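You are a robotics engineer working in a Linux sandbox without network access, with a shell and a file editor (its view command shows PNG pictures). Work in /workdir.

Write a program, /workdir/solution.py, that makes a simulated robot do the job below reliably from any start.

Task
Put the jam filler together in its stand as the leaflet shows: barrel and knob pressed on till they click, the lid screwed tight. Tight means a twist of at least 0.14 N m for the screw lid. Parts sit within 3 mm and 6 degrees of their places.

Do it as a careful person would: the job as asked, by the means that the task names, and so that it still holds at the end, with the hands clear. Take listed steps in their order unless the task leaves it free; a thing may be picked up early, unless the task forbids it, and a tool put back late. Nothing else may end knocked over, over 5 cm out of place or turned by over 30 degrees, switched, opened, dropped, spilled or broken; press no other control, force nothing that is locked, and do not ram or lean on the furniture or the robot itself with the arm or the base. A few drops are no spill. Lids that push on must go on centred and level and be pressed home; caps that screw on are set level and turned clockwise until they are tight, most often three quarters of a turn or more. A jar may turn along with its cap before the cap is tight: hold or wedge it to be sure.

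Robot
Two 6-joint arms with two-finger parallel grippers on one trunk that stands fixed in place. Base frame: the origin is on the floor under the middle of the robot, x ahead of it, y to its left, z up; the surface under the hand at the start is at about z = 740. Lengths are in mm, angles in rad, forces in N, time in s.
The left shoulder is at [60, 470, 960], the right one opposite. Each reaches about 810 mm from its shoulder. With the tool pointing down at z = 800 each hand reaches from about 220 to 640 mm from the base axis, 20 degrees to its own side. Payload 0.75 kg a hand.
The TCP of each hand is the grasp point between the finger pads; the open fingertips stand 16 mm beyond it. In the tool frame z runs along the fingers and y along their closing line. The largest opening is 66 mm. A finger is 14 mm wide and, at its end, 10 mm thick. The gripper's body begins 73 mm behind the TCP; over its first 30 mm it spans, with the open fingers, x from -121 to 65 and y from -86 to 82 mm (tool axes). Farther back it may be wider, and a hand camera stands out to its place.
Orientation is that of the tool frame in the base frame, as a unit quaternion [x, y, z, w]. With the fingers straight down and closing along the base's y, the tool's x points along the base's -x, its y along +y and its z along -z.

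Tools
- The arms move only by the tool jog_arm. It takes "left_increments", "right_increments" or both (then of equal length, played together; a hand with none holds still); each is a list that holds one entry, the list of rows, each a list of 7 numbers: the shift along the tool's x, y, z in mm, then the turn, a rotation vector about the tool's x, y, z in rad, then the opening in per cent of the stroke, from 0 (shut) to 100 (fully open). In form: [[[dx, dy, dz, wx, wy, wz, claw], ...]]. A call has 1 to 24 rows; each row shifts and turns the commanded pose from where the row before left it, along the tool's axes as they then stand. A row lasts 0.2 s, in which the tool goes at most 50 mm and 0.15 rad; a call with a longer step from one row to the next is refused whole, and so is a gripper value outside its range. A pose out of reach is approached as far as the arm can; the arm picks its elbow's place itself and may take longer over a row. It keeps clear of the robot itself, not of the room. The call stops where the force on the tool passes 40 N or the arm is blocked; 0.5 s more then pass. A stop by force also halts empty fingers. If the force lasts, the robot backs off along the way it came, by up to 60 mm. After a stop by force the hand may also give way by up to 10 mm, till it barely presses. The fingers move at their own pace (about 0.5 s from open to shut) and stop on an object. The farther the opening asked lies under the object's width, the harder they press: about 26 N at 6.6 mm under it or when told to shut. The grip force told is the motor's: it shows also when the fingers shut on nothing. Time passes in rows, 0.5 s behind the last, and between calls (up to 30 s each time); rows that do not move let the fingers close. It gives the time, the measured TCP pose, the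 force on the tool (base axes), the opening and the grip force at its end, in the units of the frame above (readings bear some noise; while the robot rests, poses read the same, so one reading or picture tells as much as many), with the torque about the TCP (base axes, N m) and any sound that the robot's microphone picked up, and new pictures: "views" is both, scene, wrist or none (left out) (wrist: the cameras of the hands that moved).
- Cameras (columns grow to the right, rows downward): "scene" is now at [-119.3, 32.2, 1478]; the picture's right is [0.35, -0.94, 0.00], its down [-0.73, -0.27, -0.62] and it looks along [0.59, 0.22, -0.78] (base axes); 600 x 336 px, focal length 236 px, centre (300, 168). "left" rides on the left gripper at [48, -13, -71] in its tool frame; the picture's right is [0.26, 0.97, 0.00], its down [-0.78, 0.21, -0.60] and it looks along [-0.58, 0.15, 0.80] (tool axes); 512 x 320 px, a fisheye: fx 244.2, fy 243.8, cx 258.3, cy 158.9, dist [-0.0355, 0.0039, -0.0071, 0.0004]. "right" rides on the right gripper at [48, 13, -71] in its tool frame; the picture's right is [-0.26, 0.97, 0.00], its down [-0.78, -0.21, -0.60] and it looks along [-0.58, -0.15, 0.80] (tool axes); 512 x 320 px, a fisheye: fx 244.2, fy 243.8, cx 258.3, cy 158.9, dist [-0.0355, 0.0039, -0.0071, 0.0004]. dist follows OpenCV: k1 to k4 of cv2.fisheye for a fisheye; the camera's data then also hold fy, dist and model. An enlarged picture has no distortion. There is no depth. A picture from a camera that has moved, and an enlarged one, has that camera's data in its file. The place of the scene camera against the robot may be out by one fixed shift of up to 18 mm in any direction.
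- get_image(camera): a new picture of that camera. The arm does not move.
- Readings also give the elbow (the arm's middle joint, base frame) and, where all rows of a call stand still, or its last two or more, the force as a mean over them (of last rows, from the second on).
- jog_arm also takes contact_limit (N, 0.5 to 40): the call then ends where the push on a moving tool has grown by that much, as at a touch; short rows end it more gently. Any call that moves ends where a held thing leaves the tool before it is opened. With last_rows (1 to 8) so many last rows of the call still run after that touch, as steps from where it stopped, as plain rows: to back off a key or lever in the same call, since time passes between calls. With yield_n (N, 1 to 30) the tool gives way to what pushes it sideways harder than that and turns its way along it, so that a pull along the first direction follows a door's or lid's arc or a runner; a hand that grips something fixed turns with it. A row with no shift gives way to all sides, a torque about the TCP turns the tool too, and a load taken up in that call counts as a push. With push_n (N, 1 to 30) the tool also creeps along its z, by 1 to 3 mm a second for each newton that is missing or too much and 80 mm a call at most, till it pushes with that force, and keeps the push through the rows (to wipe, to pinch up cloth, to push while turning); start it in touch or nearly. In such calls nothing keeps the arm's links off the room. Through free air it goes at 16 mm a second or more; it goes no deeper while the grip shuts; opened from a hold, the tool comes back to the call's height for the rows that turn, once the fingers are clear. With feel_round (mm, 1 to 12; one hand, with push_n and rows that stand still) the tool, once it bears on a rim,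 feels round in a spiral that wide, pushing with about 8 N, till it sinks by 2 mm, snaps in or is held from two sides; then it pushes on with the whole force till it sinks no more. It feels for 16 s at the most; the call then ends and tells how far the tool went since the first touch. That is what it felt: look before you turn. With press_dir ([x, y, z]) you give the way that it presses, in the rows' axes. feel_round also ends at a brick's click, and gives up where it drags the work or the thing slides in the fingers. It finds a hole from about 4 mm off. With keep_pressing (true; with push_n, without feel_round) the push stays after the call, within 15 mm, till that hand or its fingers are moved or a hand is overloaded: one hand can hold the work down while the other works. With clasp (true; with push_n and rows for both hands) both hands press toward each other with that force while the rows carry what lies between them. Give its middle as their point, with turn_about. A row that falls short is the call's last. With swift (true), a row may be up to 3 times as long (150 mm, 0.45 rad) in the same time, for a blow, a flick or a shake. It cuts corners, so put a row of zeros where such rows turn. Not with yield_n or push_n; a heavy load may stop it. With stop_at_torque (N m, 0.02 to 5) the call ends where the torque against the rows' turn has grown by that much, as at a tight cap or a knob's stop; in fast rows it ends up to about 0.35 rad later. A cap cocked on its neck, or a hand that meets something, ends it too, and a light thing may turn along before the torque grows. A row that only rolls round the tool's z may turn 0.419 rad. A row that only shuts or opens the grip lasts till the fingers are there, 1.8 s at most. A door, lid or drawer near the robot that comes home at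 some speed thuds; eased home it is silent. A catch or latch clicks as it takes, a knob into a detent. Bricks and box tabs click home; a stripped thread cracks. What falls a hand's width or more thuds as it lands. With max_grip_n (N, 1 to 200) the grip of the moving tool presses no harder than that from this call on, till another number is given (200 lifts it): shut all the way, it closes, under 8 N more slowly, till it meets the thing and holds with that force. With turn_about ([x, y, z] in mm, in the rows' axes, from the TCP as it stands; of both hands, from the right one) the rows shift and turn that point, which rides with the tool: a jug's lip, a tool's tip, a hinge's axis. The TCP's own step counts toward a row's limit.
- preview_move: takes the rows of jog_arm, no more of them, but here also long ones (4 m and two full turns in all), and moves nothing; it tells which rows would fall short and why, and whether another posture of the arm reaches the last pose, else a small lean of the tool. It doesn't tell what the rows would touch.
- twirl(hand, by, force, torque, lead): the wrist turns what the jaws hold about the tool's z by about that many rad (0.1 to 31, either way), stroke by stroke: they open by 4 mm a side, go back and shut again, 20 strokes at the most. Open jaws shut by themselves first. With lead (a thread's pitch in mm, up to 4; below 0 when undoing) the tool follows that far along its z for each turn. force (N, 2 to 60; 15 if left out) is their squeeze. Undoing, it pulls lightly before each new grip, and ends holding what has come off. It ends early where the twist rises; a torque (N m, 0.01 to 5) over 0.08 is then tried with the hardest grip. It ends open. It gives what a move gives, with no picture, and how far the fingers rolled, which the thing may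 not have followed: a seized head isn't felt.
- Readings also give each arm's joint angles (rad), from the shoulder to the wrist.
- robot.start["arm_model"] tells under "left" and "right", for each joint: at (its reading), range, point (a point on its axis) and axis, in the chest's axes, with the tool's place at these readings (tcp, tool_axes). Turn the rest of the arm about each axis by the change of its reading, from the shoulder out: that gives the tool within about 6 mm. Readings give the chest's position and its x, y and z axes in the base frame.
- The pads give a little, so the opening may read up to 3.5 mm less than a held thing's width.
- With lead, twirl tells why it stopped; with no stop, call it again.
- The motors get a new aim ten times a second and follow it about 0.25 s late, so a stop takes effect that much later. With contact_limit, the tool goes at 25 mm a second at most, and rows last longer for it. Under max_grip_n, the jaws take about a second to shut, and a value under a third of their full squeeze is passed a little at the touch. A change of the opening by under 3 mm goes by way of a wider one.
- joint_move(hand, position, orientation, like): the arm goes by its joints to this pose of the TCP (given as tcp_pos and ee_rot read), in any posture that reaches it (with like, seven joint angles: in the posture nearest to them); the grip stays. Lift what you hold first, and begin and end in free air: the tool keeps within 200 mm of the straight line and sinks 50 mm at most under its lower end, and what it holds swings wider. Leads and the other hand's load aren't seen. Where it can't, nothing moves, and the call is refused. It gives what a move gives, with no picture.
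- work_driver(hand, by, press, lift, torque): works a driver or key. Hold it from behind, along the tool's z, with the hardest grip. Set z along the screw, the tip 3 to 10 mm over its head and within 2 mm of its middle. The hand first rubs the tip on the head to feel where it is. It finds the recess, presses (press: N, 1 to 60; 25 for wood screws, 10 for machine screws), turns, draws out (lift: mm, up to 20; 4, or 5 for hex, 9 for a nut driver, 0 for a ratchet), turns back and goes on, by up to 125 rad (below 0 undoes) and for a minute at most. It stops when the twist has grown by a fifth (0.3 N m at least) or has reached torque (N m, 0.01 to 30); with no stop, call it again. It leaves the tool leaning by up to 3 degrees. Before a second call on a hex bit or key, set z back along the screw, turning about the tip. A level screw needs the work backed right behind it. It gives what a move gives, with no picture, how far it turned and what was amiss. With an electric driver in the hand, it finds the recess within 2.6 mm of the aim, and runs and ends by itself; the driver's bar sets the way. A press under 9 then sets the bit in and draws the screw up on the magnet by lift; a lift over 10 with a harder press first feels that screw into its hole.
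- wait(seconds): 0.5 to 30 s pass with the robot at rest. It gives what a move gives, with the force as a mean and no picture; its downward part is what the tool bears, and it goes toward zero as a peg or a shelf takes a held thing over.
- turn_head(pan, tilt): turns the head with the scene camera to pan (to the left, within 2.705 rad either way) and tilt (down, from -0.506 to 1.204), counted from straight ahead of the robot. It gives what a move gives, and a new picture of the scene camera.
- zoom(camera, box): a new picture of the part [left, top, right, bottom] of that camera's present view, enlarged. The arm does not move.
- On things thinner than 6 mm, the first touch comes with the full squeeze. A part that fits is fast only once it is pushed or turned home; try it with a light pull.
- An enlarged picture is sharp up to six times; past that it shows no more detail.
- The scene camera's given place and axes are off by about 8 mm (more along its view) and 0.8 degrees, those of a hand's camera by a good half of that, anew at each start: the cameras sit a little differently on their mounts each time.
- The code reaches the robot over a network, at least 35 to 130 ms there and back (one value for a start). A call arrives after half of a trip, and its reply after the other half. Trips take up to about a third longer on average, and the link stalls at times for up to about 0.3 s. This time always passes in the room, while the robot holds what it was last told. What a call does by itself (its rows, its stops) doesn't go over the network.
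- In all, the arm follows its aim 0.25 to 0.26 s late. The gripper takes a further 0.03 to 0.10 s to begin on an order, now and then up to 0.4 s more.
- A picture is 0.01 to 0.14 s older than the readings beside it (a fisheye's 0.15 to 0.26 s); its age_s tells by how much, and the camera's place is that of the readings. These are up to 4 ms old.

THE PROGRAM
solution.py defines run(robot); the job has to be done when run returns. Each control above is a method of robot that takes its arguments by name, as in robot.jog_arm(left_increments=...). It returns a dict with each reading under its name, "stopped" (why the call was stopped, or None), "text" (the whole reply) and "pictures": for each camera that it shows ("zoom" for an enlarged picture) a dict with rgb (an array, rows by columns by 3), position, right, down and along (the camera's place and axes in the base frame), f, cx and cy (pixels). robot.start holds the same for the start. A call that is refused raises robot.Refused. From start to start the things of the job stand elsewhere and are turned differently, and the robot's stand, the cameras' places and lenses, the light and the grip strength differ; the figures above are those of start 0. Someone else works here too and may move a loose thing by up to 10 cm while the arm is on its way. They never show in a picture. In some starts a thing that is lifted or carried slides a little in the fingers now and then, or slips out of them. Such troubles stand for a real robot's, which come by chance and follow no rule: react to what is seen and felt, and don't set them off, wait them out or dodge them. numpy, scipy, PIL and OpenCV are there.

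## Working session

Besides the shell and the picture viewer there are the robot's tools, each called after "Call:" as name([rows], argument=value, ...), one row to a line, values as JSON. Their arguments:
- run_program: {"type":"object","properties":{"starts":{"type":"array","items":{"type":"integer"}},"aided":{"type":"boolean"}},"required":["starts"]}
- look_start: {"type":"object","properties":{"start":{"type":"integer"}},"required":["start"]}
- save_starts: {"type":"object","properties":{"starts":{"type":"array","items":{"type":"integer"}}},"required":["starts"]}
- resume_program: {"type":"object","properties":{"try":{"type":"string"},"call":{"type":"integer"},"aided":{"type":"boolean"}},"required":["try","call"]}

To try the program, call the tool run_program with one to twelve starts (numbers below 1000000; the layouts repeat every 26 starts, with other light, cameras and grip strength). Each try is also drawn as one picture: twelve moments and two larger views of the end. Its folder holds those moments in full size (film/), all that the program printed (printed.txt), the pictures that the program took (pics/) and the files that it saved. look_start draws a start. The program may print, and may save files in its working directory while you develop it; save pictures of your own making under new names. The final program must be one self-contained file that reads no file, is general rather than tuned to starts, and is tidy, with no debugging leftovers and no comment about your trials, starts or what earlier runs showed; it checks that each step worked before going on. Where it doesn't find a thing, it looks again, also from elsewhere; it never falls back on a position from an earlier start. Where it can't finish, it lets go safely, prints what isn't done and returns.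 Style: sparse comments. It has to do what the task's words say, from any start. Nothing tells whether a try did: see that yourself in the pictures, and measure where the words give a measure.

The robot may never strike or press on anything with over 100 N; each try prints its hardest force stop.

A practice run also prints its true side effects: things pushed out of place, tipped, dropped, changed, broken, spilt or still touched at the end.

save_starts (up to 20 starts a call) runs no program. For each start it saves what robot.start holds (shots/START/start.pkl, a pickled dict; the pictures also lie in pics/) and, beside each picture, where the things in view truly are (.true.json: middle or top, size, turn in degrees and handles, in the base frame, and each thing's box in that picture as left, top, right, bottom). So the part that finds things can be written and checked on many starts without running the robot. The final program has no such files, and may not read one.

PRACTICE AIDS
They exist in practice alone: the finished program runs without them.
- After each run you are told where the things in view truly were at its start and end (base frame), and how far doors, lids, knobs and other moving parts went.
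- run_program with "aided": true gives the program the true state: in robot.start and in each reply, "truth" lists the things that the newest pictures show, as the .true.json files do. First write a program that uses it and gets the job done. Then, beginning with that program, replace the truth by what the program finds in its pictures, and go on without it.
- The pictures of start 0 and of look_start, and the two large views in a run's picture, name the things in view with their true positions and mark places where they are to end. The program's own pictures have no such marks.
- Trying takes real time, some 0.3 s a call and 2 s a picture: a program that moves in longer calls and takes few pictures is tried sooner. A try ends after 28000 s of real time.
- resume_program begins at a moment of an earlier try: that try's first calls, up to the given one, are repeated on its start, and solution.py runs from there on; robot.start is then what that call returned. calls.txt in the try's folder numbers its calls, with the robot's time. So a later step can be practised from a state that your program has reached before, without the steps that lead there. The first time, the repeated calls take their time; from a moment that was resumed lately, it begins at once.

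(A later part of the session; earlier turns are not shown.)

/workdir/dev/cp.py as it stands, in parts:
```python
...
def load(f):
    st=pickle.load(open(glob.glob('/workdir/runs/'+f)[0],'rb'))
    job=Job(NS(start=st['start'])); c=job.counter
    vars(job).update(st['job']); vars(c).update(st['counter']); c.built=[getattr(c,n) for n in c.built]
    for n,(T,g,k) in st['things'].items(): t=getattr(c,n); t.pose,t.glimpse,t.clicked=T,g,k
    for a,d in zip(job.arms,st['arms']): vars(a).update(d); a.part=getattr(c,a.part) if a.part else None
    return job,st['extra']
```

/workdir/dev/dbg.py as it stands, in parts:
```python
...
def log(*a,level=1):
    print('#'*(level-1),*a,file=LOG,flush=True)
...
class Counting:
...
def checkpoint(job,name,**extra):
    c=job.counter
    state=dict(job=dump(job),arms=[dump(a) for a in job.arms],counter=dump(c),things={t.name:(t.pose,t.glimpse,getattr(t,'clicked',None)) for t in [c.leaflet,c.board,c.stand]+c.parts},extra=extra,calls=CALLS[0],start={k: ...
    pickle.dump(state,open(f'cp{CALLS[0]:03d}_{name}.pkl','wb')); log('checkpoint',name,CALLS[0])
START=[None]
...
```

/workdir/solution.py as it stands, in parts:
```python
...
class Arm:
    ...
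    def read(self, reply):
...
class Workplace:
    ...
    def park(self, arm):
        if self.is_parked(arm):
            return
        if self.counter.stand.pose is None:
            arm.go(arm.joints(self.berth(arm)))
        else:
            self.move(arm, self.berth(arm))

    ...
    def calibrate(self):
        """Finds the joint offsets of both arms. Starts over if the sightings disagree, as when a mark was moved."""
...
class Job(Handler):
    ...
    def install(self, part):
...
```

```bash
cd /workdir && cat build.sh; ls dev; sed -n 60,211p src/70_workplace.py; cat dev/drop.py
```

```text
#!/bin/bash
# usage: build.sh [extra.py]  -> debug build;  build.sh final -> tidy build
cd /workdir
if [ "$1" = final ]; then cat src/*.py | grep -v '# DBG$' > solution.py; else (cat src/*.py; echo; cat dev/dbg.py $1) > solution.py; fi
python3 -m py_compile solution.py && rm -rf __pycache__
b22.sh
base0.py
calib.py
cases.pkl
cp.py
dbg.py
drop.py
ed.py
fing.py
layouts.py
lib.py
lint.py
main.py
mkworlds.py
pics.py
raw.py
show.py
sol_023.py
summ.py
surveys.py
t1.py
t10.py
t11.py
t12.py
t15.py
t16.py
t17.py
t18.py
t19.py
t2.py
t20.py
t21.py
t22.py
t23.py
t24.py
t25.py
t26.py
t27.py
t3.py
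t4.py
t5.py
t6.py
t7.py
t8.py
t9.py
worlds.pkl
x.py
        """Finds the counter's edge, the leaflet, the board and the stand. Gives the picture in which it did."""
        counter = self.counter
        known = [part.pose for part in counter.parts]
        for pan in (0.05, 0.3, -0.2):
            self.turn_head(pan)
            view = self.head_view([(x, y, z) for x, z in ((230, TABLE), (720, 850)) for y in (-380, 570)], 3, 2)
            first = self.first_pictures.setdefault(pan, view.picture)
            overview = Overview(view, counter, before=View(first, self.head @ camera_pose(first)))
            if counter.edge is None:
                counter.edge = overview.front_edge()
            counter.leaflet.pose = overview.find_leaflet()
            for part in counter.parts:
                part.pose = None
            found = []
            for thing in (counter.board, counter.stand):
                T, quality = overview.find(thing)
                log("survey", thing.name, f"{quality:.2f}", None if T is None else T[:3, 3])  # DBG
                if quality > 0.33:
                    found.append(thing)
                    thing.pose = counter.grounded(thing, T, view.eye)
                    thing.glimpse = apply(inv(self.head), [view.eye, apply(T, thing.shape.centre)])
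            if len(found) == 2:
                counter.set_stand(counter.stand.pose)
                return overview
        for part, T in zip(counter.parts, known):
            part.pose = T
        raise Trouble("the stand or the board is not to be seen")

    def locate(self, part, overview, hints):
        """The part's pose on the counter as that picture has it, if it shows; and how well it matches."""
        T, quality = overview.find(part, hints)
        T = self.counter.grounded(part, part.righted(overview.view, T), overview.view.eye) if quality > 0.5 else None
        log("survey", part.name, f"{quality:.2f}", None if T is None else (apply(T, part.shape.centre), round(np.degrees(angle(T[:3, 2], Z)))))  # DBG
        return T, quality

    def survey(self):
        """Finds all loose things anew with the head camera."""
        counter = self.counter
        for arm in sorted(self.arms, key=lambda arm: arm.part is not None):
            self.park(arm)
        overview = self.map_counter()
        for part in (counter.knob, counter.collar, counter.piston, counter.lid, counter.nozzle, counter.barrel):
            if part not in counter.built and all(arm.part is not part for arm in self.arms):
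                part.pose, quality = self.locate(part, overview, overview.changed_places())
                if part is self.in_work:
                    T, match = overview.find_perched(part)
                    log("  on the stand?", f"{match:.2f}", None if T is None else T[:3, 3])  # DBG
                    if match > max(quality - 0.15, 0.54):
                        part.pose = T
        self.changes = [spot for spot, _ in overview.changed_places()]
        shot(overview.view, counter.bodies(), "survey")  # DBG

    def seek(self, part):
        """Looks with the hands' cameras: where the head saw something new, behind the stand, then all over."""
        def openness(arm, hand):
            points, eye = cloud(spot + 20 * Z, 35), apply(hand, arm.lens[:3, 3])
            hidden = [shape.hides(apply(inv(T), points), apply(inv(T), eye)) for shape, T in self.counter.bodies()]
            return -np.any(hidden, 0).sum() - norm(arm.shoulder - spot) / 100

        near = self.changes[:4] + [self.counter.stand.pose[:3, 3] + (70, -40, 20)]
        grid = [np.array([x, y, TABLE]) for x, y in itertools.product((350, 560), (-330, -90, 150, 390))]
        part.doubted, best = [], (None, 0.0)
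        for spot, distance in [(spot, 270) for spot in near] + [(spot, 380) for spot in grid]:
            if stations := [(arm, T) for arm in self.arms for T in self.vantages(arm, spot, distance)]:
                arm, T = max(stations, key=lambda station: openness(*station))
                arm.grip(WIDEST)
                self.travel(arm, T)
                view = arm.look([cloud(spot, 1.3 * distance - 230)])
                log("SEEK", part.name, arm.side, spot)  # DBG
                best = better(best, self.locate(part, Overview(view, self.counter, arm.screens()), [(spot, 60)]))
                shot(view, self.counter.bodies() + [(part.shape, best[0])] * (best[0] is not None), "seek", arm.screens())  # DBG
                if best[1] > 0.62:
                    break
        part.pose = best[0]
        if part.pose is None:
            raise Trouble(f"the {part.name} is not to be seen")

    def vantages(self, arm, centre, distance):
        """Hand poses, turned in different ways, whose camera sees this point from that distance."""
        heading = np.arctan2(*(centre - arm.shoulder)[1::-1])
        camera = arm.lens[:3, 3] + distance * np.array([-0.34, 0, 0.94])
        for turn, pitch, roll in deg([(0, 12, 0), (30, 28, -45), (-30, 28, 45), (0, 38, 0),
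                                      (0, 20, 70), (0, 20, -70), (0, 25, 0)]):
            R = tool_axes(heading + turn, pitch) @ rot(Z * roll)
            T = pose(centre - R @ camera, R)
            if margin(arm.joints(T)) > 0.05 and self.planner.room(arm, T, WIDEST) > 45:
                yield T

    def calibrate(self):
        """Finds the joint offsets of both arms. Starts over if the sightings disagree, as when a mark was moved."""
        right, left = self.arms
        for tolerated in (15, 30, np.inf):
            right.sightings, left.sightings = [], []
            with suppress(Trouble, self.robot.Refused):
                self.survey()
                if (self.circle(right, self.counter.stand, 260) and self.circle(left, self.counter.board, 330)
                        and self.adjust() < tolerated):
                    return
        raise Trouble("the hands' cameras cannot make out the stand and the board")

    def circle(self, arm, thing, distance):
        """Sights a thing that lies level from three sides, if it can."""
        for T in list(self.vantages(arm, apply(thing.pose, thing.shape.centre), distance))[:5]:
            self.travel(arm, T)
            if arm.gauged < 0.88:
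                arm.gauge()
            known = len(arm.sightings) > 0
            others = arm.screens() + self.counter.bodies([thing, self.counter.board, self.counter.leaflet]) * known
            view = arm.look([cloud(apply(thing.pose, thing.shape.centre), 0.8 * thing.shape.reach + (10 if known else 35))])
            seen, quality = view.search(thing.shape, thing.pose, 30 if known else 60, deg(3 if known else 6), others)
            log("calibrate", arm.side, f"{quality:.2f}", (seen - thing.pose)[:3, 3], np.degrees(rotvec(seen @ inv(thing.pose))))  # DBG
            shot(view, [(thing.shape, seen)], f"calibrate {quality:.2f}", arm.screens(), (thing.pose, arm.q, arm.offsets, arm.mount))  # DBG
            if quality > 0.5:
                arm.sightings.append((thing, arm.q, inv(arm.hand @ arm.mount) @ seen))
                self.adjust()
            if len(arm.sightings) in (0, 3):
                break
        return len(arm.sightings) == 3

    def adjust(self):
        """Fits the joint offsets and the head camera's pose to all sightings of stand and board. Gives the misfit."""
        counter = self.counter
        marks = [counter.stand, counter.board]
        eye = counter.stand.glimpse[0]

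        def unpack(x):
            poses = {t: pose((*p[:2], TABLE), rot(Z * p[2])) for t, p in zip(marks, x[18:].reshape(2, 3))}
            return x[:12].reshape(2, 6), shifted(turned(pose(), rot(x[15:18]), eye), x[12:15]), poses

        def misfit(x):
            offsets, head, poses = unpack(x)
            out = [(offsets / deg([1, 1, 1, 3, 3, 3])).ravel(), x[12:15] / 12, x[15:18] / deg(0.6),
                   (x - start)[20::3] / deg(1.5)]
            for thing in marks:
                origin, point = apply(head, thing.glimpse)
                out.append(np.cross(apply(poses[thing], thing.shape.centre) - point, unit(point - origin)) / 3)
            for arm, offset in zip(self.arms, offsets):
                for thing, q, within in arm.sightings:
                    error = inv(poses[thing]) @ arm.tool(q + offset) @ arm.mount @ within
                    out += [(apply(error, thing.shape.centre) - thing.shape.centre) / 2, rotvec(error) / deg(0.4)]
            return np.concatenate(out)

        start = np.r_[np.zeros(18), np.ravel([(*t.pose[:2, 3], np.arctan2(t.pose[1, 0], t.pose[0, 0])) for t in marks])]
        result = least_squares(misfit, start, x_scale="jac", loss="soft_l1", f_scale=2)
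        offsets, head, poses = unpack(result.x)
        for arm, offset in zip(self.arms, offsets):
            arm.offsets = offset
        change, self.head = head @ inv(self.head), head
        for thing in counter.placed():
            thing.pose = poses[thing] if thing in marks else counter.grounded(thing, change @ thing.pose, apply(head, eye))
        log("adjust", np.degrees(offsets).ravel(), result.x[12:15], np.degrees(result.x[15:18]), f"cost {result.cost:.1f}")  # DBG
        return result.cost
_go=Hand.go; _rng=np.random.default_rng(int(time.time()*1000)%100000+os.getpid()); _dropped=set()
def go(self,q):
    p=self.part
    if p and p.name not in _dropped and abs(q-self.q).max()>0.15 and _rng.random()<0.55:
        _dropped.add(p.name); s=_rng.uniform(0.1,0.8); a=self.command+s*(q-self.command); b=self.command+min(1,s+0.25)*(q-self.command)
        self.jog([a]); log('NOTE drop',p.name,apply(self.hand@self.held,p.shape.centre))
        self.claw=100.0
        try: self.jog([b])
        finally: self.claw=0.0
        self.jog([b])
    _go(self,q)
Hand.go=go
```

```bash
cd /workdir && cat dev/cp.py; grep -l resume -r dev | head; cat dev/dbg.py 2>/dev/null | head -120; ls src
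```

```text
exec(open('/workdir/dev/lib.py').read())
from types import SimpleNamespace as NS
_d=open('/workdir/dev/dbg.py').read().replace("open('log.txt','a')","sys.stdout"); exec(_d)
def shot(*a,**k): pass
def checkpoint(*a,**k): pass
def load(f):
    st=pickle.load(open(glob.glob('/workdir/runs/'+f)[0],'rb'))
    job=Job(NS(start=st['start'])); c=job.counter
    vars(job).update(st['job']); vars(c).update(st['counter']); c.built=[getattr(c,n) for n in c.built]
    for n,(T,g,k) in st['things'].items(): t=getattr(c,n); t.pose,t.glimpse,t.clicked=T,g,k
    for a,d in zip(job.arms,st['arms']): vars(a).update(d); a.part=getattr(c,a.part) if a.part else None
    return job,st['extra']
import pickle, os, time, sys, traceback, glob
from PIL import Image
np.set_printoptions(precision=1, suppress=True, linewidth=200)
LOG=open('log.txt','a'); SHOTS=[0]; CALLS=[0]; KEEP=True
def log(*a,level=1):
    print('#'*(level-1),*a,file=LOG,flush=True)
def shot(v,items,text,others=(),extra=None):
    SHOTS[0]+=1; n=SHOTS[0]
    im=v.rgb.astype(np.uint8).copy()
    for s,T in items:
        P,px,nn,l=v.outline(s,T,max(1.3,s.reach/35),others)
        if len(P)==0: continue
        o,w=v.nearest_edges(px,nn,l,1.4,1.0)
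        for p,ww in zip(px,w): cv2.circle(im,tuple(np.round(p*16).astype(int)),16,(0,255,0) if ww>0.3 else (255,0,255),-1,cv2.LINE_AA,4)
    if im.shape[1]==512: im=np.ascontiguousarray(im)
    cv2.putText(im,f'{n} {text}',(3,22),0,0.8,(255,255,0),2,cv2.LINE_AA)
    Image.fromarray(im).save(f's{n:03d}.jpg',quality=88)
    if KEEP: pickle.dump((v.picture,v.camera,extra,text),open(f's{n:03d}.pkl','wb'))
    log(f'   [s{n}]',level=2)
class Counting:
    def __init__(s,robot): s._r=robot
    def __getattr__(s,k):
        f=getattr(s._r,k)
        if k in('start','Refused'): return f
        def g(**a):
            CALLS[0]+=1
            return f(**a)
        return g
def dump(o):
    d={}
    for k,v in vars(o).items():
        if k in('robot','reply','shape','rims','planner','arms','counter','scene','parts','sightings','first_pictures') or isinstance(v,Thing): continue
        d[k]=[t.name for t in v] if k=='built' else v
    if isinstance(o,Hand): d['part']=o.part.name if o.part else None
    return d
def checkpoint(job,name,**extra):
    c=job.counter
    state=dict(job=dump(job),arms=[dump(a) for a in job.arms],counter=dump(c),things={t.name:(t.pose,t.glimpse,getattr(t,'clicked',None)) for t in [c.leaflet,c.board,c.stand]+c.parts},extra=extra,calls=CALLS[0],start={k:v for k,v in job.robot.start.items()} if 'arm_model' in job.robot.start else START[0])
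    pickle.dump(state,open(f'cp{CALLS[0]:03d}_{name}.pkl','wb')); log('checkpoint',name,CALLS[0])
START=[None]
def restore(robot,f):
    from types import SimpleNamespace
    st=pickle.load(open(glob.glob('/workdir/runs/'+f)[0],'rb')); START[0]=st['start']; CALLS[0]=st['calls']
    job=Job(SimpleNamespace(start=st['start'])); c=job.counter; job.robot=robot
    vars(job).update(st['job']); vars(c).update(st['counter']); c.built=[getattr(c,n) for n in c.built]
    for n,(T,g,k) in st['things'].items(): t=getattr(c,n); t.pose,t.glimpse,t.clicked=T,g,k
    for a,d in zip(job.arms,st['arms']):
        vars(a).update(d); a.robot=robot; a.part=getattr(c,a.part) if a.part else None; a.read(robot.start)
    return job,st['extra']
10_geometry.py
20_shapes.py
25_models.py
30_view.py
35_things.py
40_kinematics.py
50_arm.py
60_planner.py
70_workplace.py
80_job.py
```

```bash
cd /workdir && cp solution.py bak/solution_045.py && cat > dev/res235.py <<'EOF'
def run(robot):
    from types import SimpleNamespace
    robot=Counting(robot)
    start=pickle.load(open('/workdir/shots/235/start.pkl','rb')); START[0]=start
    job=Job(SimpleNamespace(start=start)); job.robot=robot
    for a in job.arms:
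        a.robot=robot; a.read(robot.wait(seconds=.5)); a.command=a.before=a.wanted=a.q
    c=job.counter; c.built=c.parts[:5]
    try:
        job.calibrate(); checkpoint(job,'cal'); job.install(c.knob)
        for arm in job.arms: job.park(arm)
        print('done')
    except Exception:
        log(traceback.format_exc()); print(traceback.format_exc())
EOF
./build.sh dev/res235.py; ls shots | head -50 | tr '\n' ' '
```

```text
0 1 10 11 12 13 14 15 16 17 18 19 2 20 21 22 23 24 25 3 4 5 6 7 8 9 
```

Call:
save_starts(starts=[235])

```text
shots/235: start.pkl, pics/000_scene.true.json, pics/000_right.true.json, pics/000_left.true.json
```

Call:
resume_program(try="045_start235", call=697)

```text
start 235: the program ran to its end; ended at 1103 s after 107 calls; force stops 0; side effects: none; picture: runs/047_start235/film.png
truly, at the start (base frame, mm): filler stand middle [498.0, -99.0, 782.0], turned -91.0 degrees; long nozzle middle [531.0, 422.0, 781.0], turned 64.0 degrees; piston middle [409.0, 314.0, 805.0], turned -121.0 degrees; stop collar middle [374.0, 451.0, 746.0], turned 4.0 degrees; barrel middle [418.0, 155.0, 789.0], turned 10.0 degrees; screw lid middle [309.0, 190.0, 751.0], turned 38.0 degrees; knob middle [554.0, 76.0, 751.0], turned -31.0 degrees; drying board middle [440.0, 250.0, 777.0], turned -90.0 degrees; filler leaflet middle [736.0, 84.0, 873.0], turned -85.0 degrees
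truly, at the end (base frame, mm): filler stand middle [498.0, -99.0, 782.0], turned -91.0 degrees; long nozzle middle [486.0, -99.0, 804.0], turned -144.0 degrees; piston middle [485.0, -100.0, 901.0], turned 130.0 degrees; stop collar middle [485.0, -100.0, 931.0], turned -155.0 degrees; barrel middle [486.0, -99.0, 875.0], turned -79.0 degrees; screw lid middle [486.0, -99.0, 914.0], turned -48.0 degrees; knob middle [485.0, -100.0, 959.0], turned -126.0 degrees
The knob clicked home.
done
```

```bash
cd /workdir; grep -v '^#' runs/047_start235/log.txt | cut -c1-200 | tail -90
```

```text
 survey board 0.84 [430.6 247.4 740.6]
 survey stand 0.52 [486.9 -98.  744.7]
 survey knob 0.91 (array([361.7,  -7.8, 751.7]), 1)
 gauge right 0.83 [-0.5 -6.4 11.3]
 calibrate right 0.68 [-10.1 -16.2 -14.6] [-3.9 -1.4  3.6]
 adjust [-0.4 -0.2 -0.1  3.9 -0.6  1.7  0.  -0.   0.  -0.   0.  -0. ] [-2.2  4.3 -2.5] [0.1 0.1 0.1] cost 1.2
 gauge right 0.75 [-0.2 -5.7 10.6]
 calibrate right 0.66 [0.2 0.6 1.2] [0.1 0.8 0.1]
 adjust [-0.4 -0.  -0.3  3.7 -0.6  1.8 -0.   0.  -0.  -0.   0.  -0. ] [-1.8  4.6 -2.2] [0.1 0.1 0.1] cost 3.0
 gauge right 0.79 [-0.9 -5.9 11.5]
 calibrate right 0.67 [-1.   0.1  0.9] [0.  0.5 0.3]
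 adjust [-0.4 -0.  -0.3  3.6 -0.6  1.7  0.  -0.  -0.  -0.   0.  -0. ] [-1.7  4.6 -2.1] [0.1 0.1 0.1] cost 3.8
 gauge left 0.75 [-1.1  2.6  1.4]
 calibrate left 0.83 [ 9.3  2.  -6.2] [ 2.   0.2 -0.5]
 adjust [-1.1 -0.  -0.3  3.6 -0.6  1.7  0.1 -0.7  0.1 -1.7 -0.4  0. ] [ 4.7  0.8 -4.9] [ 0.1 -0.  -0.1] cost 5.2
 gauge left 0.86 [-2.1  3.1  2.4]
 calibrate left 0.82 [4.2 1.8 5.1] [-0.1 -0.6  0.1]
 adjust [-1.4 -0.  -0.3  3.6 -0.6  1.7  0.4 -0.  -0.  -2.  -1.1  0.7] [ 6.  -0.6 -4.7] [ 0.1 -0.1 -0.2] cost 6.0
 gauge left 0.83 [-1.9  2.1  2.1]
 calibrate left 0.76 [-0.9 -1.6 -0.6] [-0.1  0.3 -0.1]
 adjust [-1.6 -0.  -0.3  3.6 -0.6  1.8  0.4  0.  -0.1 -2.1 -1.2  1.1] [ 6.3 -1.1 -4.7] [ 0.1 -0.1 -0.2] cost 6.1
 adjust [-1.6 -0.  -0.3  3.6 -0.6  1.8  0.4  0.  -0.1 -2.1 -1.2  1.1] [ 6.3 -1.3 -4.7] [ 0.  -0.1 -0.2] cost 6.1
 checkpoint cal 59
 plan knob: right grip 0 lean 20 cost 0.2+0.2+0.0 None
 sight knob 0.94 [ 3.2  3.6 -2.2] tilt 0.8 hover -2.1
 sight knob 0.84 [0.  0.1 0.4] tilt 0.7 hover -1.7
 gripped 36.2 force 32.6
 load 0.82 [ 0.9 -0.2 -1.6] [ 0.3 -0.3  0. ]
 assembly 0.73 [ 0.4 -0.9  0.8] tilt 0.2
   parts 0.72 [ 0.5  0.  -0.7] tilt 0.2
 load 0.84 [-0.1  0.   0.5] [ 0.2 -0.1 -0. ]
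 assembly 0.66 [-0.8  0.3  0.8] tilt 0.1
   parts 0.59 [ 0.1 -0.  -0.2] tilt 0.1
 miss [-0.3  1.4  0.4]
 load 0.83 [-0.1 -0.2 -0.2] [-0.  -0.   0.1]
 assembly 0.68 [-0.1 -0.   0.3] tilt 0.1
   parts 0.63 [ 0.1  0.  -0.3] tilt 0.1
 miss [-0.3  0.5  0.5]
 HEARD snap
   lowered to -1.1 [ 0.6 -0.1] [0.8 0.8 5.5]
 checkpoint knob_lowered 99
   press 0 -0.1 [-0.  -0.6] [ 5.7  5.3 -0.2] -0.01 -0.02 
 checkpoint knob 104
 assembly 0.74 [0.1 0.3 0.5] tilt 0.2
   parts 0.77 [ 0.2  0.2 -0.4] tilt 0.2
 inspect knob 0.82 [ 0.1  0.2 -1. ] tilt 1.0
```

```bash
cd /workdir && cat src/10_geometry.py src/20_shapes.py; cat dev/b22.sh; head -30 dev/t24.py dev/t27.py dev/t5.py
```

```text
"""Assembles the jam filler: nozzle, barrel, piston, lid, collar and knob, in the leaflet's order.

The head camera maps the counter. Each grasp and each fit is then steered by the hand's own
camera, which matches the known shapes against the edges in enlarged pictures.
Lengths are in mm, angles in rad; a pose is a 4x4 matrix.
"""
import itertools
from contextlib import suppress

import cv2
import numpy as np
from numpy.lib.stride_tricks import sliding_window_view
from scipy.optimize import least_squares
from scipy.spatial.transform import Rotation

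TABLE = 740.0
X, Y, Z = np.eye(3)
deg = np.radians


class Trouble(Exception):
    """A step did not work."""


# ---------------------------------------------------------------- geometry

def unit(v):
    return v / (np.linalg.norm(v, axis=-1, keepdims=True) + 1e-12)


def norm(v):
    return float(np.linalg.norm(v))


def angle(a, b):
    return float(np.arccos(np.clip(unit(a) @ unit(b), -1, 1)))


def bearing(a):
    return np.array([np.cos(a), np.sin(a), 0.0])


def rot(v):
    return cv2.Rodrigues(np.asarray(v, float))[0]


def rotvec(R):
    return Rotation.from_matrix(R[:3, :3]).as_rotvec()


def swing(a, b):
    """The shortest turn that takes direction a to direction b."""
    axis = np.cross(a, b)
    if norm(axis) < 1e-9:
        axis = np.cross(a, X if abs(a[0]) < 0.9 else Y)
    return rot(unit(axis) * angle(a, b))


def pose(p=(0, 0, 0), R=np.eye(3)):
    T = np.eye(4)
    T[:3, :3], T[:3, 3] = R, p
    return T


def inv(T):
    return pose(-T[:3, :3].T @ T[:3, 3], T[:3, :3].T)


def apply(T, points):
    return np.asarray(points, float) @ T[:3, :3].T + T[:3, 3]


def shifted(T, d):
    return pose(T[:3, 3] + d, T[:3, :3])


def turned(T, R, about):
    return pose(about + R @ (T[:3, 3] - about), R @ T[:3, :3])


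def backed(T, d):
    return shifted(T, -d * T[:3, 2])


def levelled(T):
    """The same place and z axis, with the y axis level."""
    return pose(T[:3, 3], rot(Z * np.arctan2(T[1, 2], T[0, 2])) @ rot(Y * angle(T[:3, 2], Z)))


def tilted(T, tilt, about):
    """The pose turned about that point of its own till it has that tilt."""
    return turned(T, rot(unit(np.cross(Z, T[:3, 2])) * (tilt - angle(T[:3, 2], Z))), apply(T, about))


def upright(T, height):
    """The same place on the map and the same heading, but untilted and at that height."""
    return pose((*T[:2, 3], height), rot(Z * np.arctan2(T[1, 0], T[0, 0])))


def aimed(hand, within, T):
    """The hand pose nearest to this one that brings a round thing, posed so within it, to T."""
    R = swing(hand[:3, :3] @ within[:3, 2], T[:3, 2]) @ hand[:3, :3]
    return pose(T[:3, 3] - R @ within[:3, 3], R)


def blend(A, B, s):
    return pose(A[:3, 3] + s * (B[:3, 3] - A[:3, 3]), A[:3, :3] @ rot(s * rotvec(inv(A) @ B)))


# ---------------------------------------------------------------- shapes

class Shape:
    def hides(self, points, eye):
        """Which of the points this shape hides from the eye (both in its own frame)."""
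        rays = unit(eye - points)
        middle = ((self.centre - points) * rays).sum(1)
        miss = np.linalg.norm(points + middle[:, None] * rays - self.centre, axis=1)
        near = np.flatnonzero((miss < self.reach) & (middle > -self.reach))
        steps = middle[near, None] + np.arange(-self.reach, self.reach, max(0.8, self.reach / 40))
        probes = np.float32(points[near, None]) + np.float32(steps[..., None]) * np.float32(rays[near, None])
        hidden = np.zeros(len(points), bool)
        hidden[near] = (self.holds(probes) & (steps > 0.8)).any(1)
        return hidden


class Lathe(Shape):
    """A body of revolution about z. Profile rows: radius, height, whether the corner shows."""

    def __init__(self, profile, bands=(), lines=()):
        self.profile = np.array(profile, float)
        self.bands, self.lines = bands, lines
        r, z = self.profile[:, 0], self.profile[:, 1]
        self.radius, self.height = r.max(), z.max()
        self.centre = Z * (z.min() + z.max()) / 2
        self.reach = np.hypot(r, z - self.centre[2]).max()
        side = np.roll(self.profile[:, :2], -1, 0) - self.profile[:, :2]
        self.normals = unit(side[:, ::-1] * [1, -1])
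        section = np.zeros((int(self.height * 8) + 4, int(self.radius * 8) + 4), np.uint8)
        cv2.fillPoly(section, [np.round(self.profile[:, :2] * 8 + [0, 1]).astype(np.int32)], 1)
        self.section = cv2.erode(section, np.ones((5, 5), np.uint8)) > 0
        solid = np.maximum.accumulate(section[1:-2:4, ::-1], 1)[:, ::-1][:, ::4]
        outside = np.pad(1 - solid, ((200, 200), (0, 200)), constant_values=1)
        self.distances = cv2.distanceTransform(outside, cv2.DIST_L2, cv2.DIST_MASK_PRECISE) / 2

    def gap(self, p):
        rows = np.clip(p[..., 2] * 2 + 200.5, 0, self.distances.shape[0] - 1).astype(int)
        columns = np.minimum(np.sqrt(p[..., 0] ** 2 + p[..., 1] ** 2) * 2 + 0.5, self.distances.shape[1] - 1).astype(int)
        return self.distances[rows, columns]

    def rims(self):
        """Points round every corner of the profile."""
        return np.array([r * bearing(a) + Z * z for r, z, _ in self.profile for a in deg(np.arange(0, 360, 15))])

    def holds(self, p):
        rows = np.clip(p[..., 2] * 8 + 1.5, 0, self.section.shape[0] - 1).astype(int)
        columns = np.minimum(np.sqrt(p[..., 0] ** 2 + p[..., 1] ** 2) * 8 + 0.5, self.section.shape[1] - 1).astype(int)
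        return self.section[rows, columns]

    def edges(self, eye, step):
        """Points, tangents and 'is a painted line' of what shows as an edge from the eye."""
        out = []
        far, towards = np.hypot(eye[0], eye[1]) + 1e-9, np.arctan2(eye[1], eye[0])

        def circle(r, z):
            count = max(8, int(2 * np.pi * r / step))
            a = towards + np.arange(count) * (2 * np.pi / count)
            radial = np.array([np.cos(a), np.sin(a), 0 * a]).T
            return radial * r + Z * z, radial[:, [1, 0, 2]] * [-1, 1, 0], radial

        for i, (r, z, shows) in enumerate(self.profile):
            if r > 0:
                p, t, radial = circle(r, z)
                before, after = ((unit(eye - p) * (radial * n[0] + Z * n[1])).sum(1)
                                 for n in self.normals[[i - 1, i]])
                keep = (before * after < 0) | ((shows > 0) & (before > 0) & (after > 0))
                out.append((p[keep], t[keep], 0))
            r1, z1 = self.profile[(i + 1) % len(self.profile), :2]
            nr, nz = self.normals[i]
            if nr > 0.1 and abs(c := (r * nr + (z - eye[2]) * nz) / (nr * far)) < 1:
                count = max(1, round(np.hypot(r1 - r, z1 - z) / step))
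                s = (np.arange(count)[:, None] + 0.5) / count
                for radial in (bearing(towards + np.arccos(c)), bearing(towards - np.arccos(c))):
                    a, b = radial * r + Z * z, radial * r1 + Z * z1
                    out.append((a + s * (b - a), np.tile(unit(b - a), (count, 1)), 0))
        for kind, circles in enumerate((self.bands, self.lines)):
            for r, z in circles:
                p, t, radial = circle(r, z)
                keep = (unit(eye - p) * radial).sum(1) > 0.1
                out.append((p[keep], t[keep], kind))
        return (np.vstack([o[0] for o in out]), np.vstack([o[1] for o in out]),
                np.concatenate([np.full(len(o[0]), bool(o[2])) for o in out]))


class Slab(Shape):
    """A box with rounded edges; it shows by its contour."""

    def __init__(self, size, fillet, corner=0.0):
        self.half, self.fillet, self.corner = np.array(size) / 2, fillet, corner
        self.centre, self.reach = np.zeros(3), norm(self.half)

    def gap(self, p):
        beyond = abs(p) - self.half + self.fillet
        return np.linalg.norm(np.maximum(beyond, 0), axis=-1) + np.minimum(beyond.max(-1), 0) - self.fillet

    def holds(self, p):
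        return self.gap(p) < -0.3

    def edges(self, eye, step):
        points, tangents = [], []
        core = self.half - self.fillet
        for i in range(3):
            span = core[i] - self.corner
            s = np.arange(-span + step / 2, span, step)[:, None]
            for signs in ((1, 1), (1, -1), (-1, 1), (-1, -1)):
                outward = np.insert(signs, i, 0)
                along = np.eye(3)[i]
                n = unit(np.cross(along, eye - core * outward))
                n *= np.sign(n @ outward)
                if (n * outward).min() >= 0:
                    points.append(core * outward + n * self.fillet + s * along)
                    tangents.append(np.tile(along, (len(s), 1)))
        points = np.vstack(points + [np.zeros((0, 3))])
        return points, np.vstack(tangents + [points[:0]]), np.zeros(len(points), bool)


class Sheet(Slab):
    """A slab that is thin along x."""

    def hides(self, points, eye):
        share = eye[0] / (eye[0] - points[:, 0] + 1e-9)
        crossing = eye + share[:, None] * (points - eye)
        return (share > 0) & (share < 1) & (abs(crossing[:, 1:]) < self.half[1:] + 2).all(1) & (abs(points[:, 0]) > 2)


class Taper(Shape):
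    """A convex body between two rectangles (x0, x1, y0, y1, z); its contour shows, but not at the second."""

    def __init__(self, *ends):
        corners = np.array([[(x0, y0, z), (x1, y0, z), (x1, y1, z), (x0, y1, z)] for x0, x1, y0, y1, z in ends], float)
        self.centre = corners.mean((0, 1))
        self.reach = np.linalg.norm(corners - self.centre, axis=2).max()
        tip, root = corners
        normals = unit(np.vstack([np.cross(np.roll(tip, -1, 0) - tip, root - tip), Z, Z]))
        self.anchors = np.vstack([tip, tip[0], root[0]])
        self.normals = normals * np.sign(((self.anchors - self.centre) * normals).sum(1))[:, None]
        self.creases = ([(tip[i], root[i], i - 1 + 4 * (i == 0), i) for i in range(4)]
                        + [(tip[i], tip[(i + 1) % 4], i, 4) for i in range(4)])

    def hides(self, points, eye):
        depth = (self.anchors * self.normals).sum(1) - points @ self.normals.T - 0.05
        rate = (eye - points) @ self.normals.T
        crossing = depth / np.where(rate == 0, 1e-9, rate)
        return np.where(rate < 0, crossing, 0).max(1).clip(0) < np.where(rate >= 0, crossing, 1).min(1)

    def edges(self, eye, step):
        facing = ((eye - self.anchors) * self.normals).sum(1) > 0
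        points, tangents = [], []
        for a, b, i, j in self.creases:
            if facing[i] != facing[j]:
                count = round(norm(b - a) / step)
                points += [a + (b - a) * (k + 0.5) / count for k in range(count)]
                tangents += [unit(b - a)] * count
        return np.reshape(points, (-1, 3)), np.reshape(tangents, (-1, 3)), np.zeros(len(points), bool)


class Group(Shape):
    """Shapes fixed to each other, as (shape, pose) pairs."""

    def __init__(self, members, centre):
        self.members, self.centre = members, np.array(centre, float)
        self.reach = max(norm(apply(T, s.centre) - self.centre) + s.reach for s, T in members)

    def gap(self, p):
        return np.min([s.gap(apply(inv(T), p)) for s, T in self.members], 0)

    def hides(self, points, eye):
        return np.any([s.hides(apply(inv(T), points), apply(inv(T), eye)) for s, T in self.members], 0)

    def edges(self, eye, step):
        found = [(s.edges(apply(inv(T), eye), step), T) for s, T in self.members]
        return (np.vstack([apply(T, e[0]) for e, T in found]),
                np.vstack([e[1] @ T[:3, :3].T for e, T in found]),
                np.concatenate([e[2] for e, _ in found]))


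cd /workdir; export OMP_NUM_THREADS=1; python3 dev/t22.py 0 2 $@ > /tmp/a.txt 2>&1 & python3 dev/t22.py 1 2 $@ > /tmp/b.txt 2>&1; wait; sort /tmp/a.txt /tmp/b.txt > /tmp/c.txt
grep '!!\|Error' /tmp/c.txt; echo "cases $(wc -l < /tmp/c.txt) bad $(grep -c '!!' /tmp/c.txt) time $(grep -o ' [0-9]*s' /tmp/c.txt | tr -d 's' | paste -sd+ | python3 -c 'print(eval(input()))')"
==> dev/t24.py <==
# hand-picture regression, old sweep (bak/src_040) against new
exec(open('/workdir/dev/lib.py').read())
import glob,re,os
def log(*a,**k): pass
src=open('/workdir/bak/src_040/30_view.py').read(); ns=dict(globals()); exec(src,ns); Old=ns['View']
rng=np.random.default_rng(0); res={}
for f in sorted(glob.glob('runs/03[68]*/log.txt')+glob.glob('runs/040*/log.txt'))[int(sys.argv[1])::4]:
    L=open(f).read().split('\n'); d=os.path.dirname(f); c=Counter(); name=None
    for i,l in enumerate(L):
        if l.startswith(' plan '): name=l.split()[1][:-1]
        m=re.search(r'\[s(\d+)\]',l)
        if not m: continue
        pic,cam,ex,text=pickle.load(open(f'{d}/s{int(m[1]):03d}.pkl','rb')); kind=text.split()[0]
        if kind not in('sight','load','assembly','calibrate') or float(text.split()[1])<0.5 or (kind!='calibrate' and rng.random()<0.5): continue
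        off=rng.normal(size=3)*(7,7,3)*(0.4 if kind=='load' else 1); out=[]
        for V in (Old,View):
            v=V(pic,cam)
            if kind=='calibrate':
                shape=STAND if 'right' in L[i-1] else BOARD; T,q=v.search(shape,shifted(ex[0],off),60,deg(6),())
            else:
                oth=[(fingers(ex[2]),ex[1])]; part=getattr(c,name); c.built=c.parts[:c.parts.index(part)]
                shape=c.assembly() if kind=='assembly' else part.shape
                T,q=v.find(shape,shifted(ex[0],off),12 if kind=='load' else 25,oth,slack=(25,(0.02,0.02,0.04) if kind=='assembly' else 0.15))
            out.append(q)
        res.setdefault(kind,[]).append(out)
        if abs(out[0]-out[1])>0.08: print(d[5:],m[1],text,name,np.round(out,2).tolist())
for k,r in res.items(): r=np.array(r); print(k,len(r),r.mean(0).round(3).tolist(),'old worse',(r[:,0]<r[:,1]-.05).sum(),'new worse',(r[:,1]<r[:,0]-.05).sum())

==> dev/t27.py <==
src=open('/workdir/dev/t9.py').read().split("if __name__")[0]
if len(__import__('sys').argv)>1: src=src.replace('/workdir/dev/lib.py','/tmp/lib_old.py')
exec(src)
for s in range(26):
    c=Counter(); c.edge=W[s][0]
    for n,T in W[s][1].items(): getattr(c,n).pose=T.copy()
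    out=f'{s} '
    for p in c.parts:
        out+=__import__('re').sub(r'\(.*?\)|\d:','',chain_of(c,p))+' '; c.built.append(p); p.pose=c.seat(p)
    print(out,flush=True)

==> dev/t5.py <==
exec(open('/workdir/dev/lib.py').read())
sys.path.insert(0,'/workdir/dev'); from layouts import layout,NAMES
def log(*a,**k): pass
for a in sys.argv[1:]:
    if '_' in a:
        s=int(a.split('_')[1]); p,cam,_,_=pickle.load(open(f"runs/{a.replace('_','_start')}/s001.pkl",'rb')); v=View(p,cam)
    else: s=int(a); v=View(head(s)[0])
    t=layout(s%26); c=Counter(); o=Overview(v,c); t0=time.time()
    c.edge=o.front_edge(); c.leaflet.pose=o.find_leaflet(); q=0
    line=f'{a} e{c.edge[1]} lf{q:.2f} '; base=None
    for th in (c.board,c.stand,c.knob,c.collar,c.piston,c.lid,c.nozzle,c.barrel):
        T,q=o.find(th)
        if T is None: line+=f'{th.name} NONE '; continue
        th.pose=c.grounded(th,T,v.eye); tr=t[NAMES[th.name]]
        cen=apply(th.pose,th.shape.centre if th.name!='stand' else (0,12,0)); e=cen[:2]-tr['centre'][:2]
        if base is None: base=e
        e=norm(e-base); tilt=np.degrees(angle(T[:3,2],Z))
        bad=e>13 or abs(tilt-tr['tilt'])>12
        if th.name=='stand': bad|=abs((np.degrees(np.arctan2(T[1,0],T[0,0]))-tr['yaw']+180)%360-180)>4
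        if bad or q<0.62: line+=f"{th.name[:2]}{q:.2f}"+(f"[e{e:.0f} t{tilt:.0f}/{tr['tilt']:.0f}]!! " if bad else ' ')
    print(line,f'{time.time()-t0:.0f}s',flush=True)
```

```bash
cd /workdir && cat dev/t9.py dev/lib.py dev/ed.py; cat src/40_kinematics.py
```

```text
exec(open('/workdir/dev/lib.py').read())
from types import SimpleNamespace as NS
W=pickle.load(open('/workdir/dev/worlds.pkl','rb'))
st=pickle.load(open('/workdir/shots/0/start.pkl','rb')); arms=[Hand(NS(start=st),s) for s in ('right','left')]
lines=[]
def log(*a,**k): lines.append(a[0])
def case(seed,mode):
    rng=np.random.default_rng(seed); s=seed%26; c=Counter(); c.edge=W[s][0]
    for n,T in W[s][1].items(): getattr(c,n).pose=T.copy()
    k=rng.choice(6,p=[.45,.15,.1,.1,.1,.1]) if mode=='move' else rng.integers(6); part=c.parts[k]
    for p in c.parts[:k]: c.built.append(p); p.pose=c.seat(p)
    for _ in range(500):
        T=part.pose; cen=apply(T,part.shape.centre); R=T[:3,:3]
        if k==0 or mode=='drop': R=rot(Z*rng.uniform(0,7))@rot(X*rng.choice([np.pi if k not in(2,4) else 0,part.lying]))
        elif 0.1<part.tilt<0.8: R=np.eye(3)
        d=bearing(rng.uniform(0,7))*rng.uniform(30,100)
        T=pose(cen+d-R@part.shape.centre,R); T=shifted(T,-Z*c.hover(part,T)); P=apply(T,part.rims)
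        if c.inland(P).min()>5 and np.ptp(c.ground(P,2))==0 and c.clearance(np.insert(P,3,0,-1),[part])>6 and c.is_free(part,T,np.array([-120,0,1478.])): break
    part.pose=T; return s,c,part
def chain_of(c,part):
    pl=Planner(c,arms); out=''
    for k in range(6):
        try: arm,grip,a,b,rest=pl.plan(part)
        except Trouble as e: return out+'FAIL'
        w=lines[-1].split(); out+=f"{arm.side[0].upper()}{w[4]}:{w[6]}({w[8].rsplit('+',1)[0]})"
        if rest is None: return out
        out+='~' if rest[2,2]<0.9 else '>'
        part.pose=c.rocked(part,rest,part.lying if rest[2,2]<0.7 else 0)
    return out+'LOOP'
if __name__=='__main__':
    mode=sys.argv[1]; seeds=range(*map(int,sys.argv[2].split('-'))) if '-' in sys.argv[2] else map(int,sys.argv[2:])
    for seed in seeds:
        s,c,part=case(seed,mode); d=f"{seed} L{s} {part.name} {np.round(apply(part.pose,part.shape.centre)[:2])} t{np.degrees(part.tilt):.0f} ax{np.round(part.pose[:2,2],1)}"
        print(d,chain_of(c,part),flush=True)
import glob,pickle,json,sys,time
from PIL import Image
for _f in sorted(glob.glob('/workdir/src/*.py')): exec(compile(open(_f).read(),_f,'exec'))
np.set_printoptions(precision=2,suppress=True,linewidth=170)
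def loadpic(f):
    p={k:(np.array(v) if isinstance(v,list) else v) for k,v in json.load(open(f.replace('.png','.json'))).items()}
    p['rgb']=np.array(Image.open(f).convert('RGB')); return p
def draw(v,items,k=1,text=None,others=(),flip=False):
    im=cv2.resize(v.rgb.astype(np.uint8),None,fx=k,fy=k,interpolation=cv2.INTER_CUBIC)
    for s,T in items:
        P,px,n,l=v.outline(s,T,max(1.3,s.reach/35),others)
        if len(P)==0: continue
        o,w=v.nearest_edges(px,n,l,1.2,1.0)
        for p,ww in zip(px,w): cv2.circle(im,tuple(np.round(((p+0.5)*k-0.5)*16).astype(int)),14,(0,255,0) if ww>0.3 else (255,0,255),-1,cv2.LINE_AA,4)
    if flip: im=np.ascontiguousarray(im[::-1,::-1])
    if text: cv2.putText(im,text,(3,14),0,0.5,(255,255,0),1,cv2.LINE_AA)
    return im
def sheet(ims,nc,out='/tmp/a.png',size=None):
    if size: ims=[cv2.resize(i,(size,int(size*i.shape[0]/i.shape[1])),interpolation=cv2.INTER_AREA) for i in ims]
    h=max(i.shape[0] for i in ims); w=max(i.shape[1] for i in ims); nr=(len(ims)+nc-1)//nc
    W=np.zeros((h*nr,w*nc,3),np.uint8)
    for k,i in enumerate(ims): W[h*(k//nc):h*(k//nc)+i.shape[0],w*(k%nc):w*(k%nc)+i.shape[1]]=i
    Image.fromarray(W).save(out)
def mosaic(tiles):
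    rgb=np.vstack([np.hstack([t['rgb'] for t in tiles[3*j:3*j+3]]) for j in range(len(tiles)//3)])
    return dict(tiles[0],rgb=rgb)
def head(s):
    f=glob.glob(f'/workdir/runs/01[23]_start{s}/head.pkl')[0]
    p,tiles,tr,_=pickle.load(open(f,'rb')); tr=[t for c in ('scene','left','right') for t in json.load(open(f'/workdir/shots/{s}/pics/000_{c}.true.json'))['things']]+tr+(_ or [])
    return mosaic(tiles),{t['name']:t for t in tr},p
HEADS=[s for s in range(26) if s not in (15,24)]
def sub(f,old,new,cnt=1):
    f='/workdir/src/'+f; s=open(f).read(); assert s.count(old)>=1,(f,old[:70]); open(f,'w').write(s.replace(old,new,cnt))
def between(f,a,b,new):
    f='/workdir/src/'+f; s=open(f).read(); i=s.index(a); j=s.index(b,i) if b else len(s); open(f,'w').write(s[:i]+new+s[j:])
# ---------------------------------------------------------------- kinematics

JOINT_AXES = (Z, Y, Y, Z, Y, Z)
LINKS = [pose(p) for p in ((0, 0, 0), (60, 0, 300), (0, 0, 300), (0, 0, 0), (0, 0, 0), (0, 0, 199.7))]
LOWEST = np.array([-2.9, -1.7, 0.42, -2.95, 0.25, -2.95])
HIGHEST = np.array([2.9, 1.15, 2.8, 2.95, 1.85, 2.95])


def chain(shoulder, q):
    """The frames of the six joints, then the tool's."""
    T, frames = pose(shoulder), []
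    for axis, link, value in zip(JOINT_AXES, LINKS, q):
        frames.append(T @ pose(R=rot(axis * value)))
        T = frames[-1] @ link
    return frames + [T]


def jacobian(shoulder, q):
    """Shift and turn of the tool for each joint's turn."""
    *frames, tool = chain(shoulder, q)
    axes = np.array([T[:3, :3] @ a for T, a in zip(frames, JOINT_AXES)])
    return np.c_[np.cross(axes, tool[:3, 3] - [T[:3, 3] for T in frames]), axes].T


def inverse(shoulder, T):
    """Joint angles for one or many tool poses, with the wrist bent down; out of reach the arm is straight."""
    upper, kink, fore = np.hypot(60, 300), np.arctan2(60, 300), 300
    x, y, z = np.moveaxis(T[..., :3, 3] - 199.7 * T[..., :3, 2] - shoulder, -1, 0)
    yaw, out = np.arctan2(y, x), np.hypot(x, y)
    bend = np.arccos(np.clip((out ** 2 + z ** 2 - upper ** 2 - fore ** 2) / (2 * upper * fore), -1, 1))
    lean = np.arctan2(out, z) - np.arctan2(fore * np.sin(bend), upper + fore * np.cos(bend))
    forearm = Rotation.from_euler("ZY", np.stack([yaw, lean + bend], -1).reshape(-1, 2)).inv().as_matrix()
    M = forearm.reshape(yaw.shape + (3, 3)) @ T[..., :3, :3]
    return np.stack([yaw, lean - kink, bend + kink, np.arctan2(M[..., 1, 2], M[..., 0, 2]),
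                     np.arccos(np.clip(M[..., 2, 2], -1, 1)), np.arctan2(M[..., 2, 1], -M[..., 2, 0])], -1)


def margin(q):
    """How far the joints keep within their ranges."""
    return np.minimum(q - LOWEST, HIGHEST - q).min(-1)


def tool_axes(heading, pitch):
    """Fingers down, leaning by pitch towards the heading, closing across it."""
    return rot(Z * heading) @ rot(Y * (np.pi - pitch))
```

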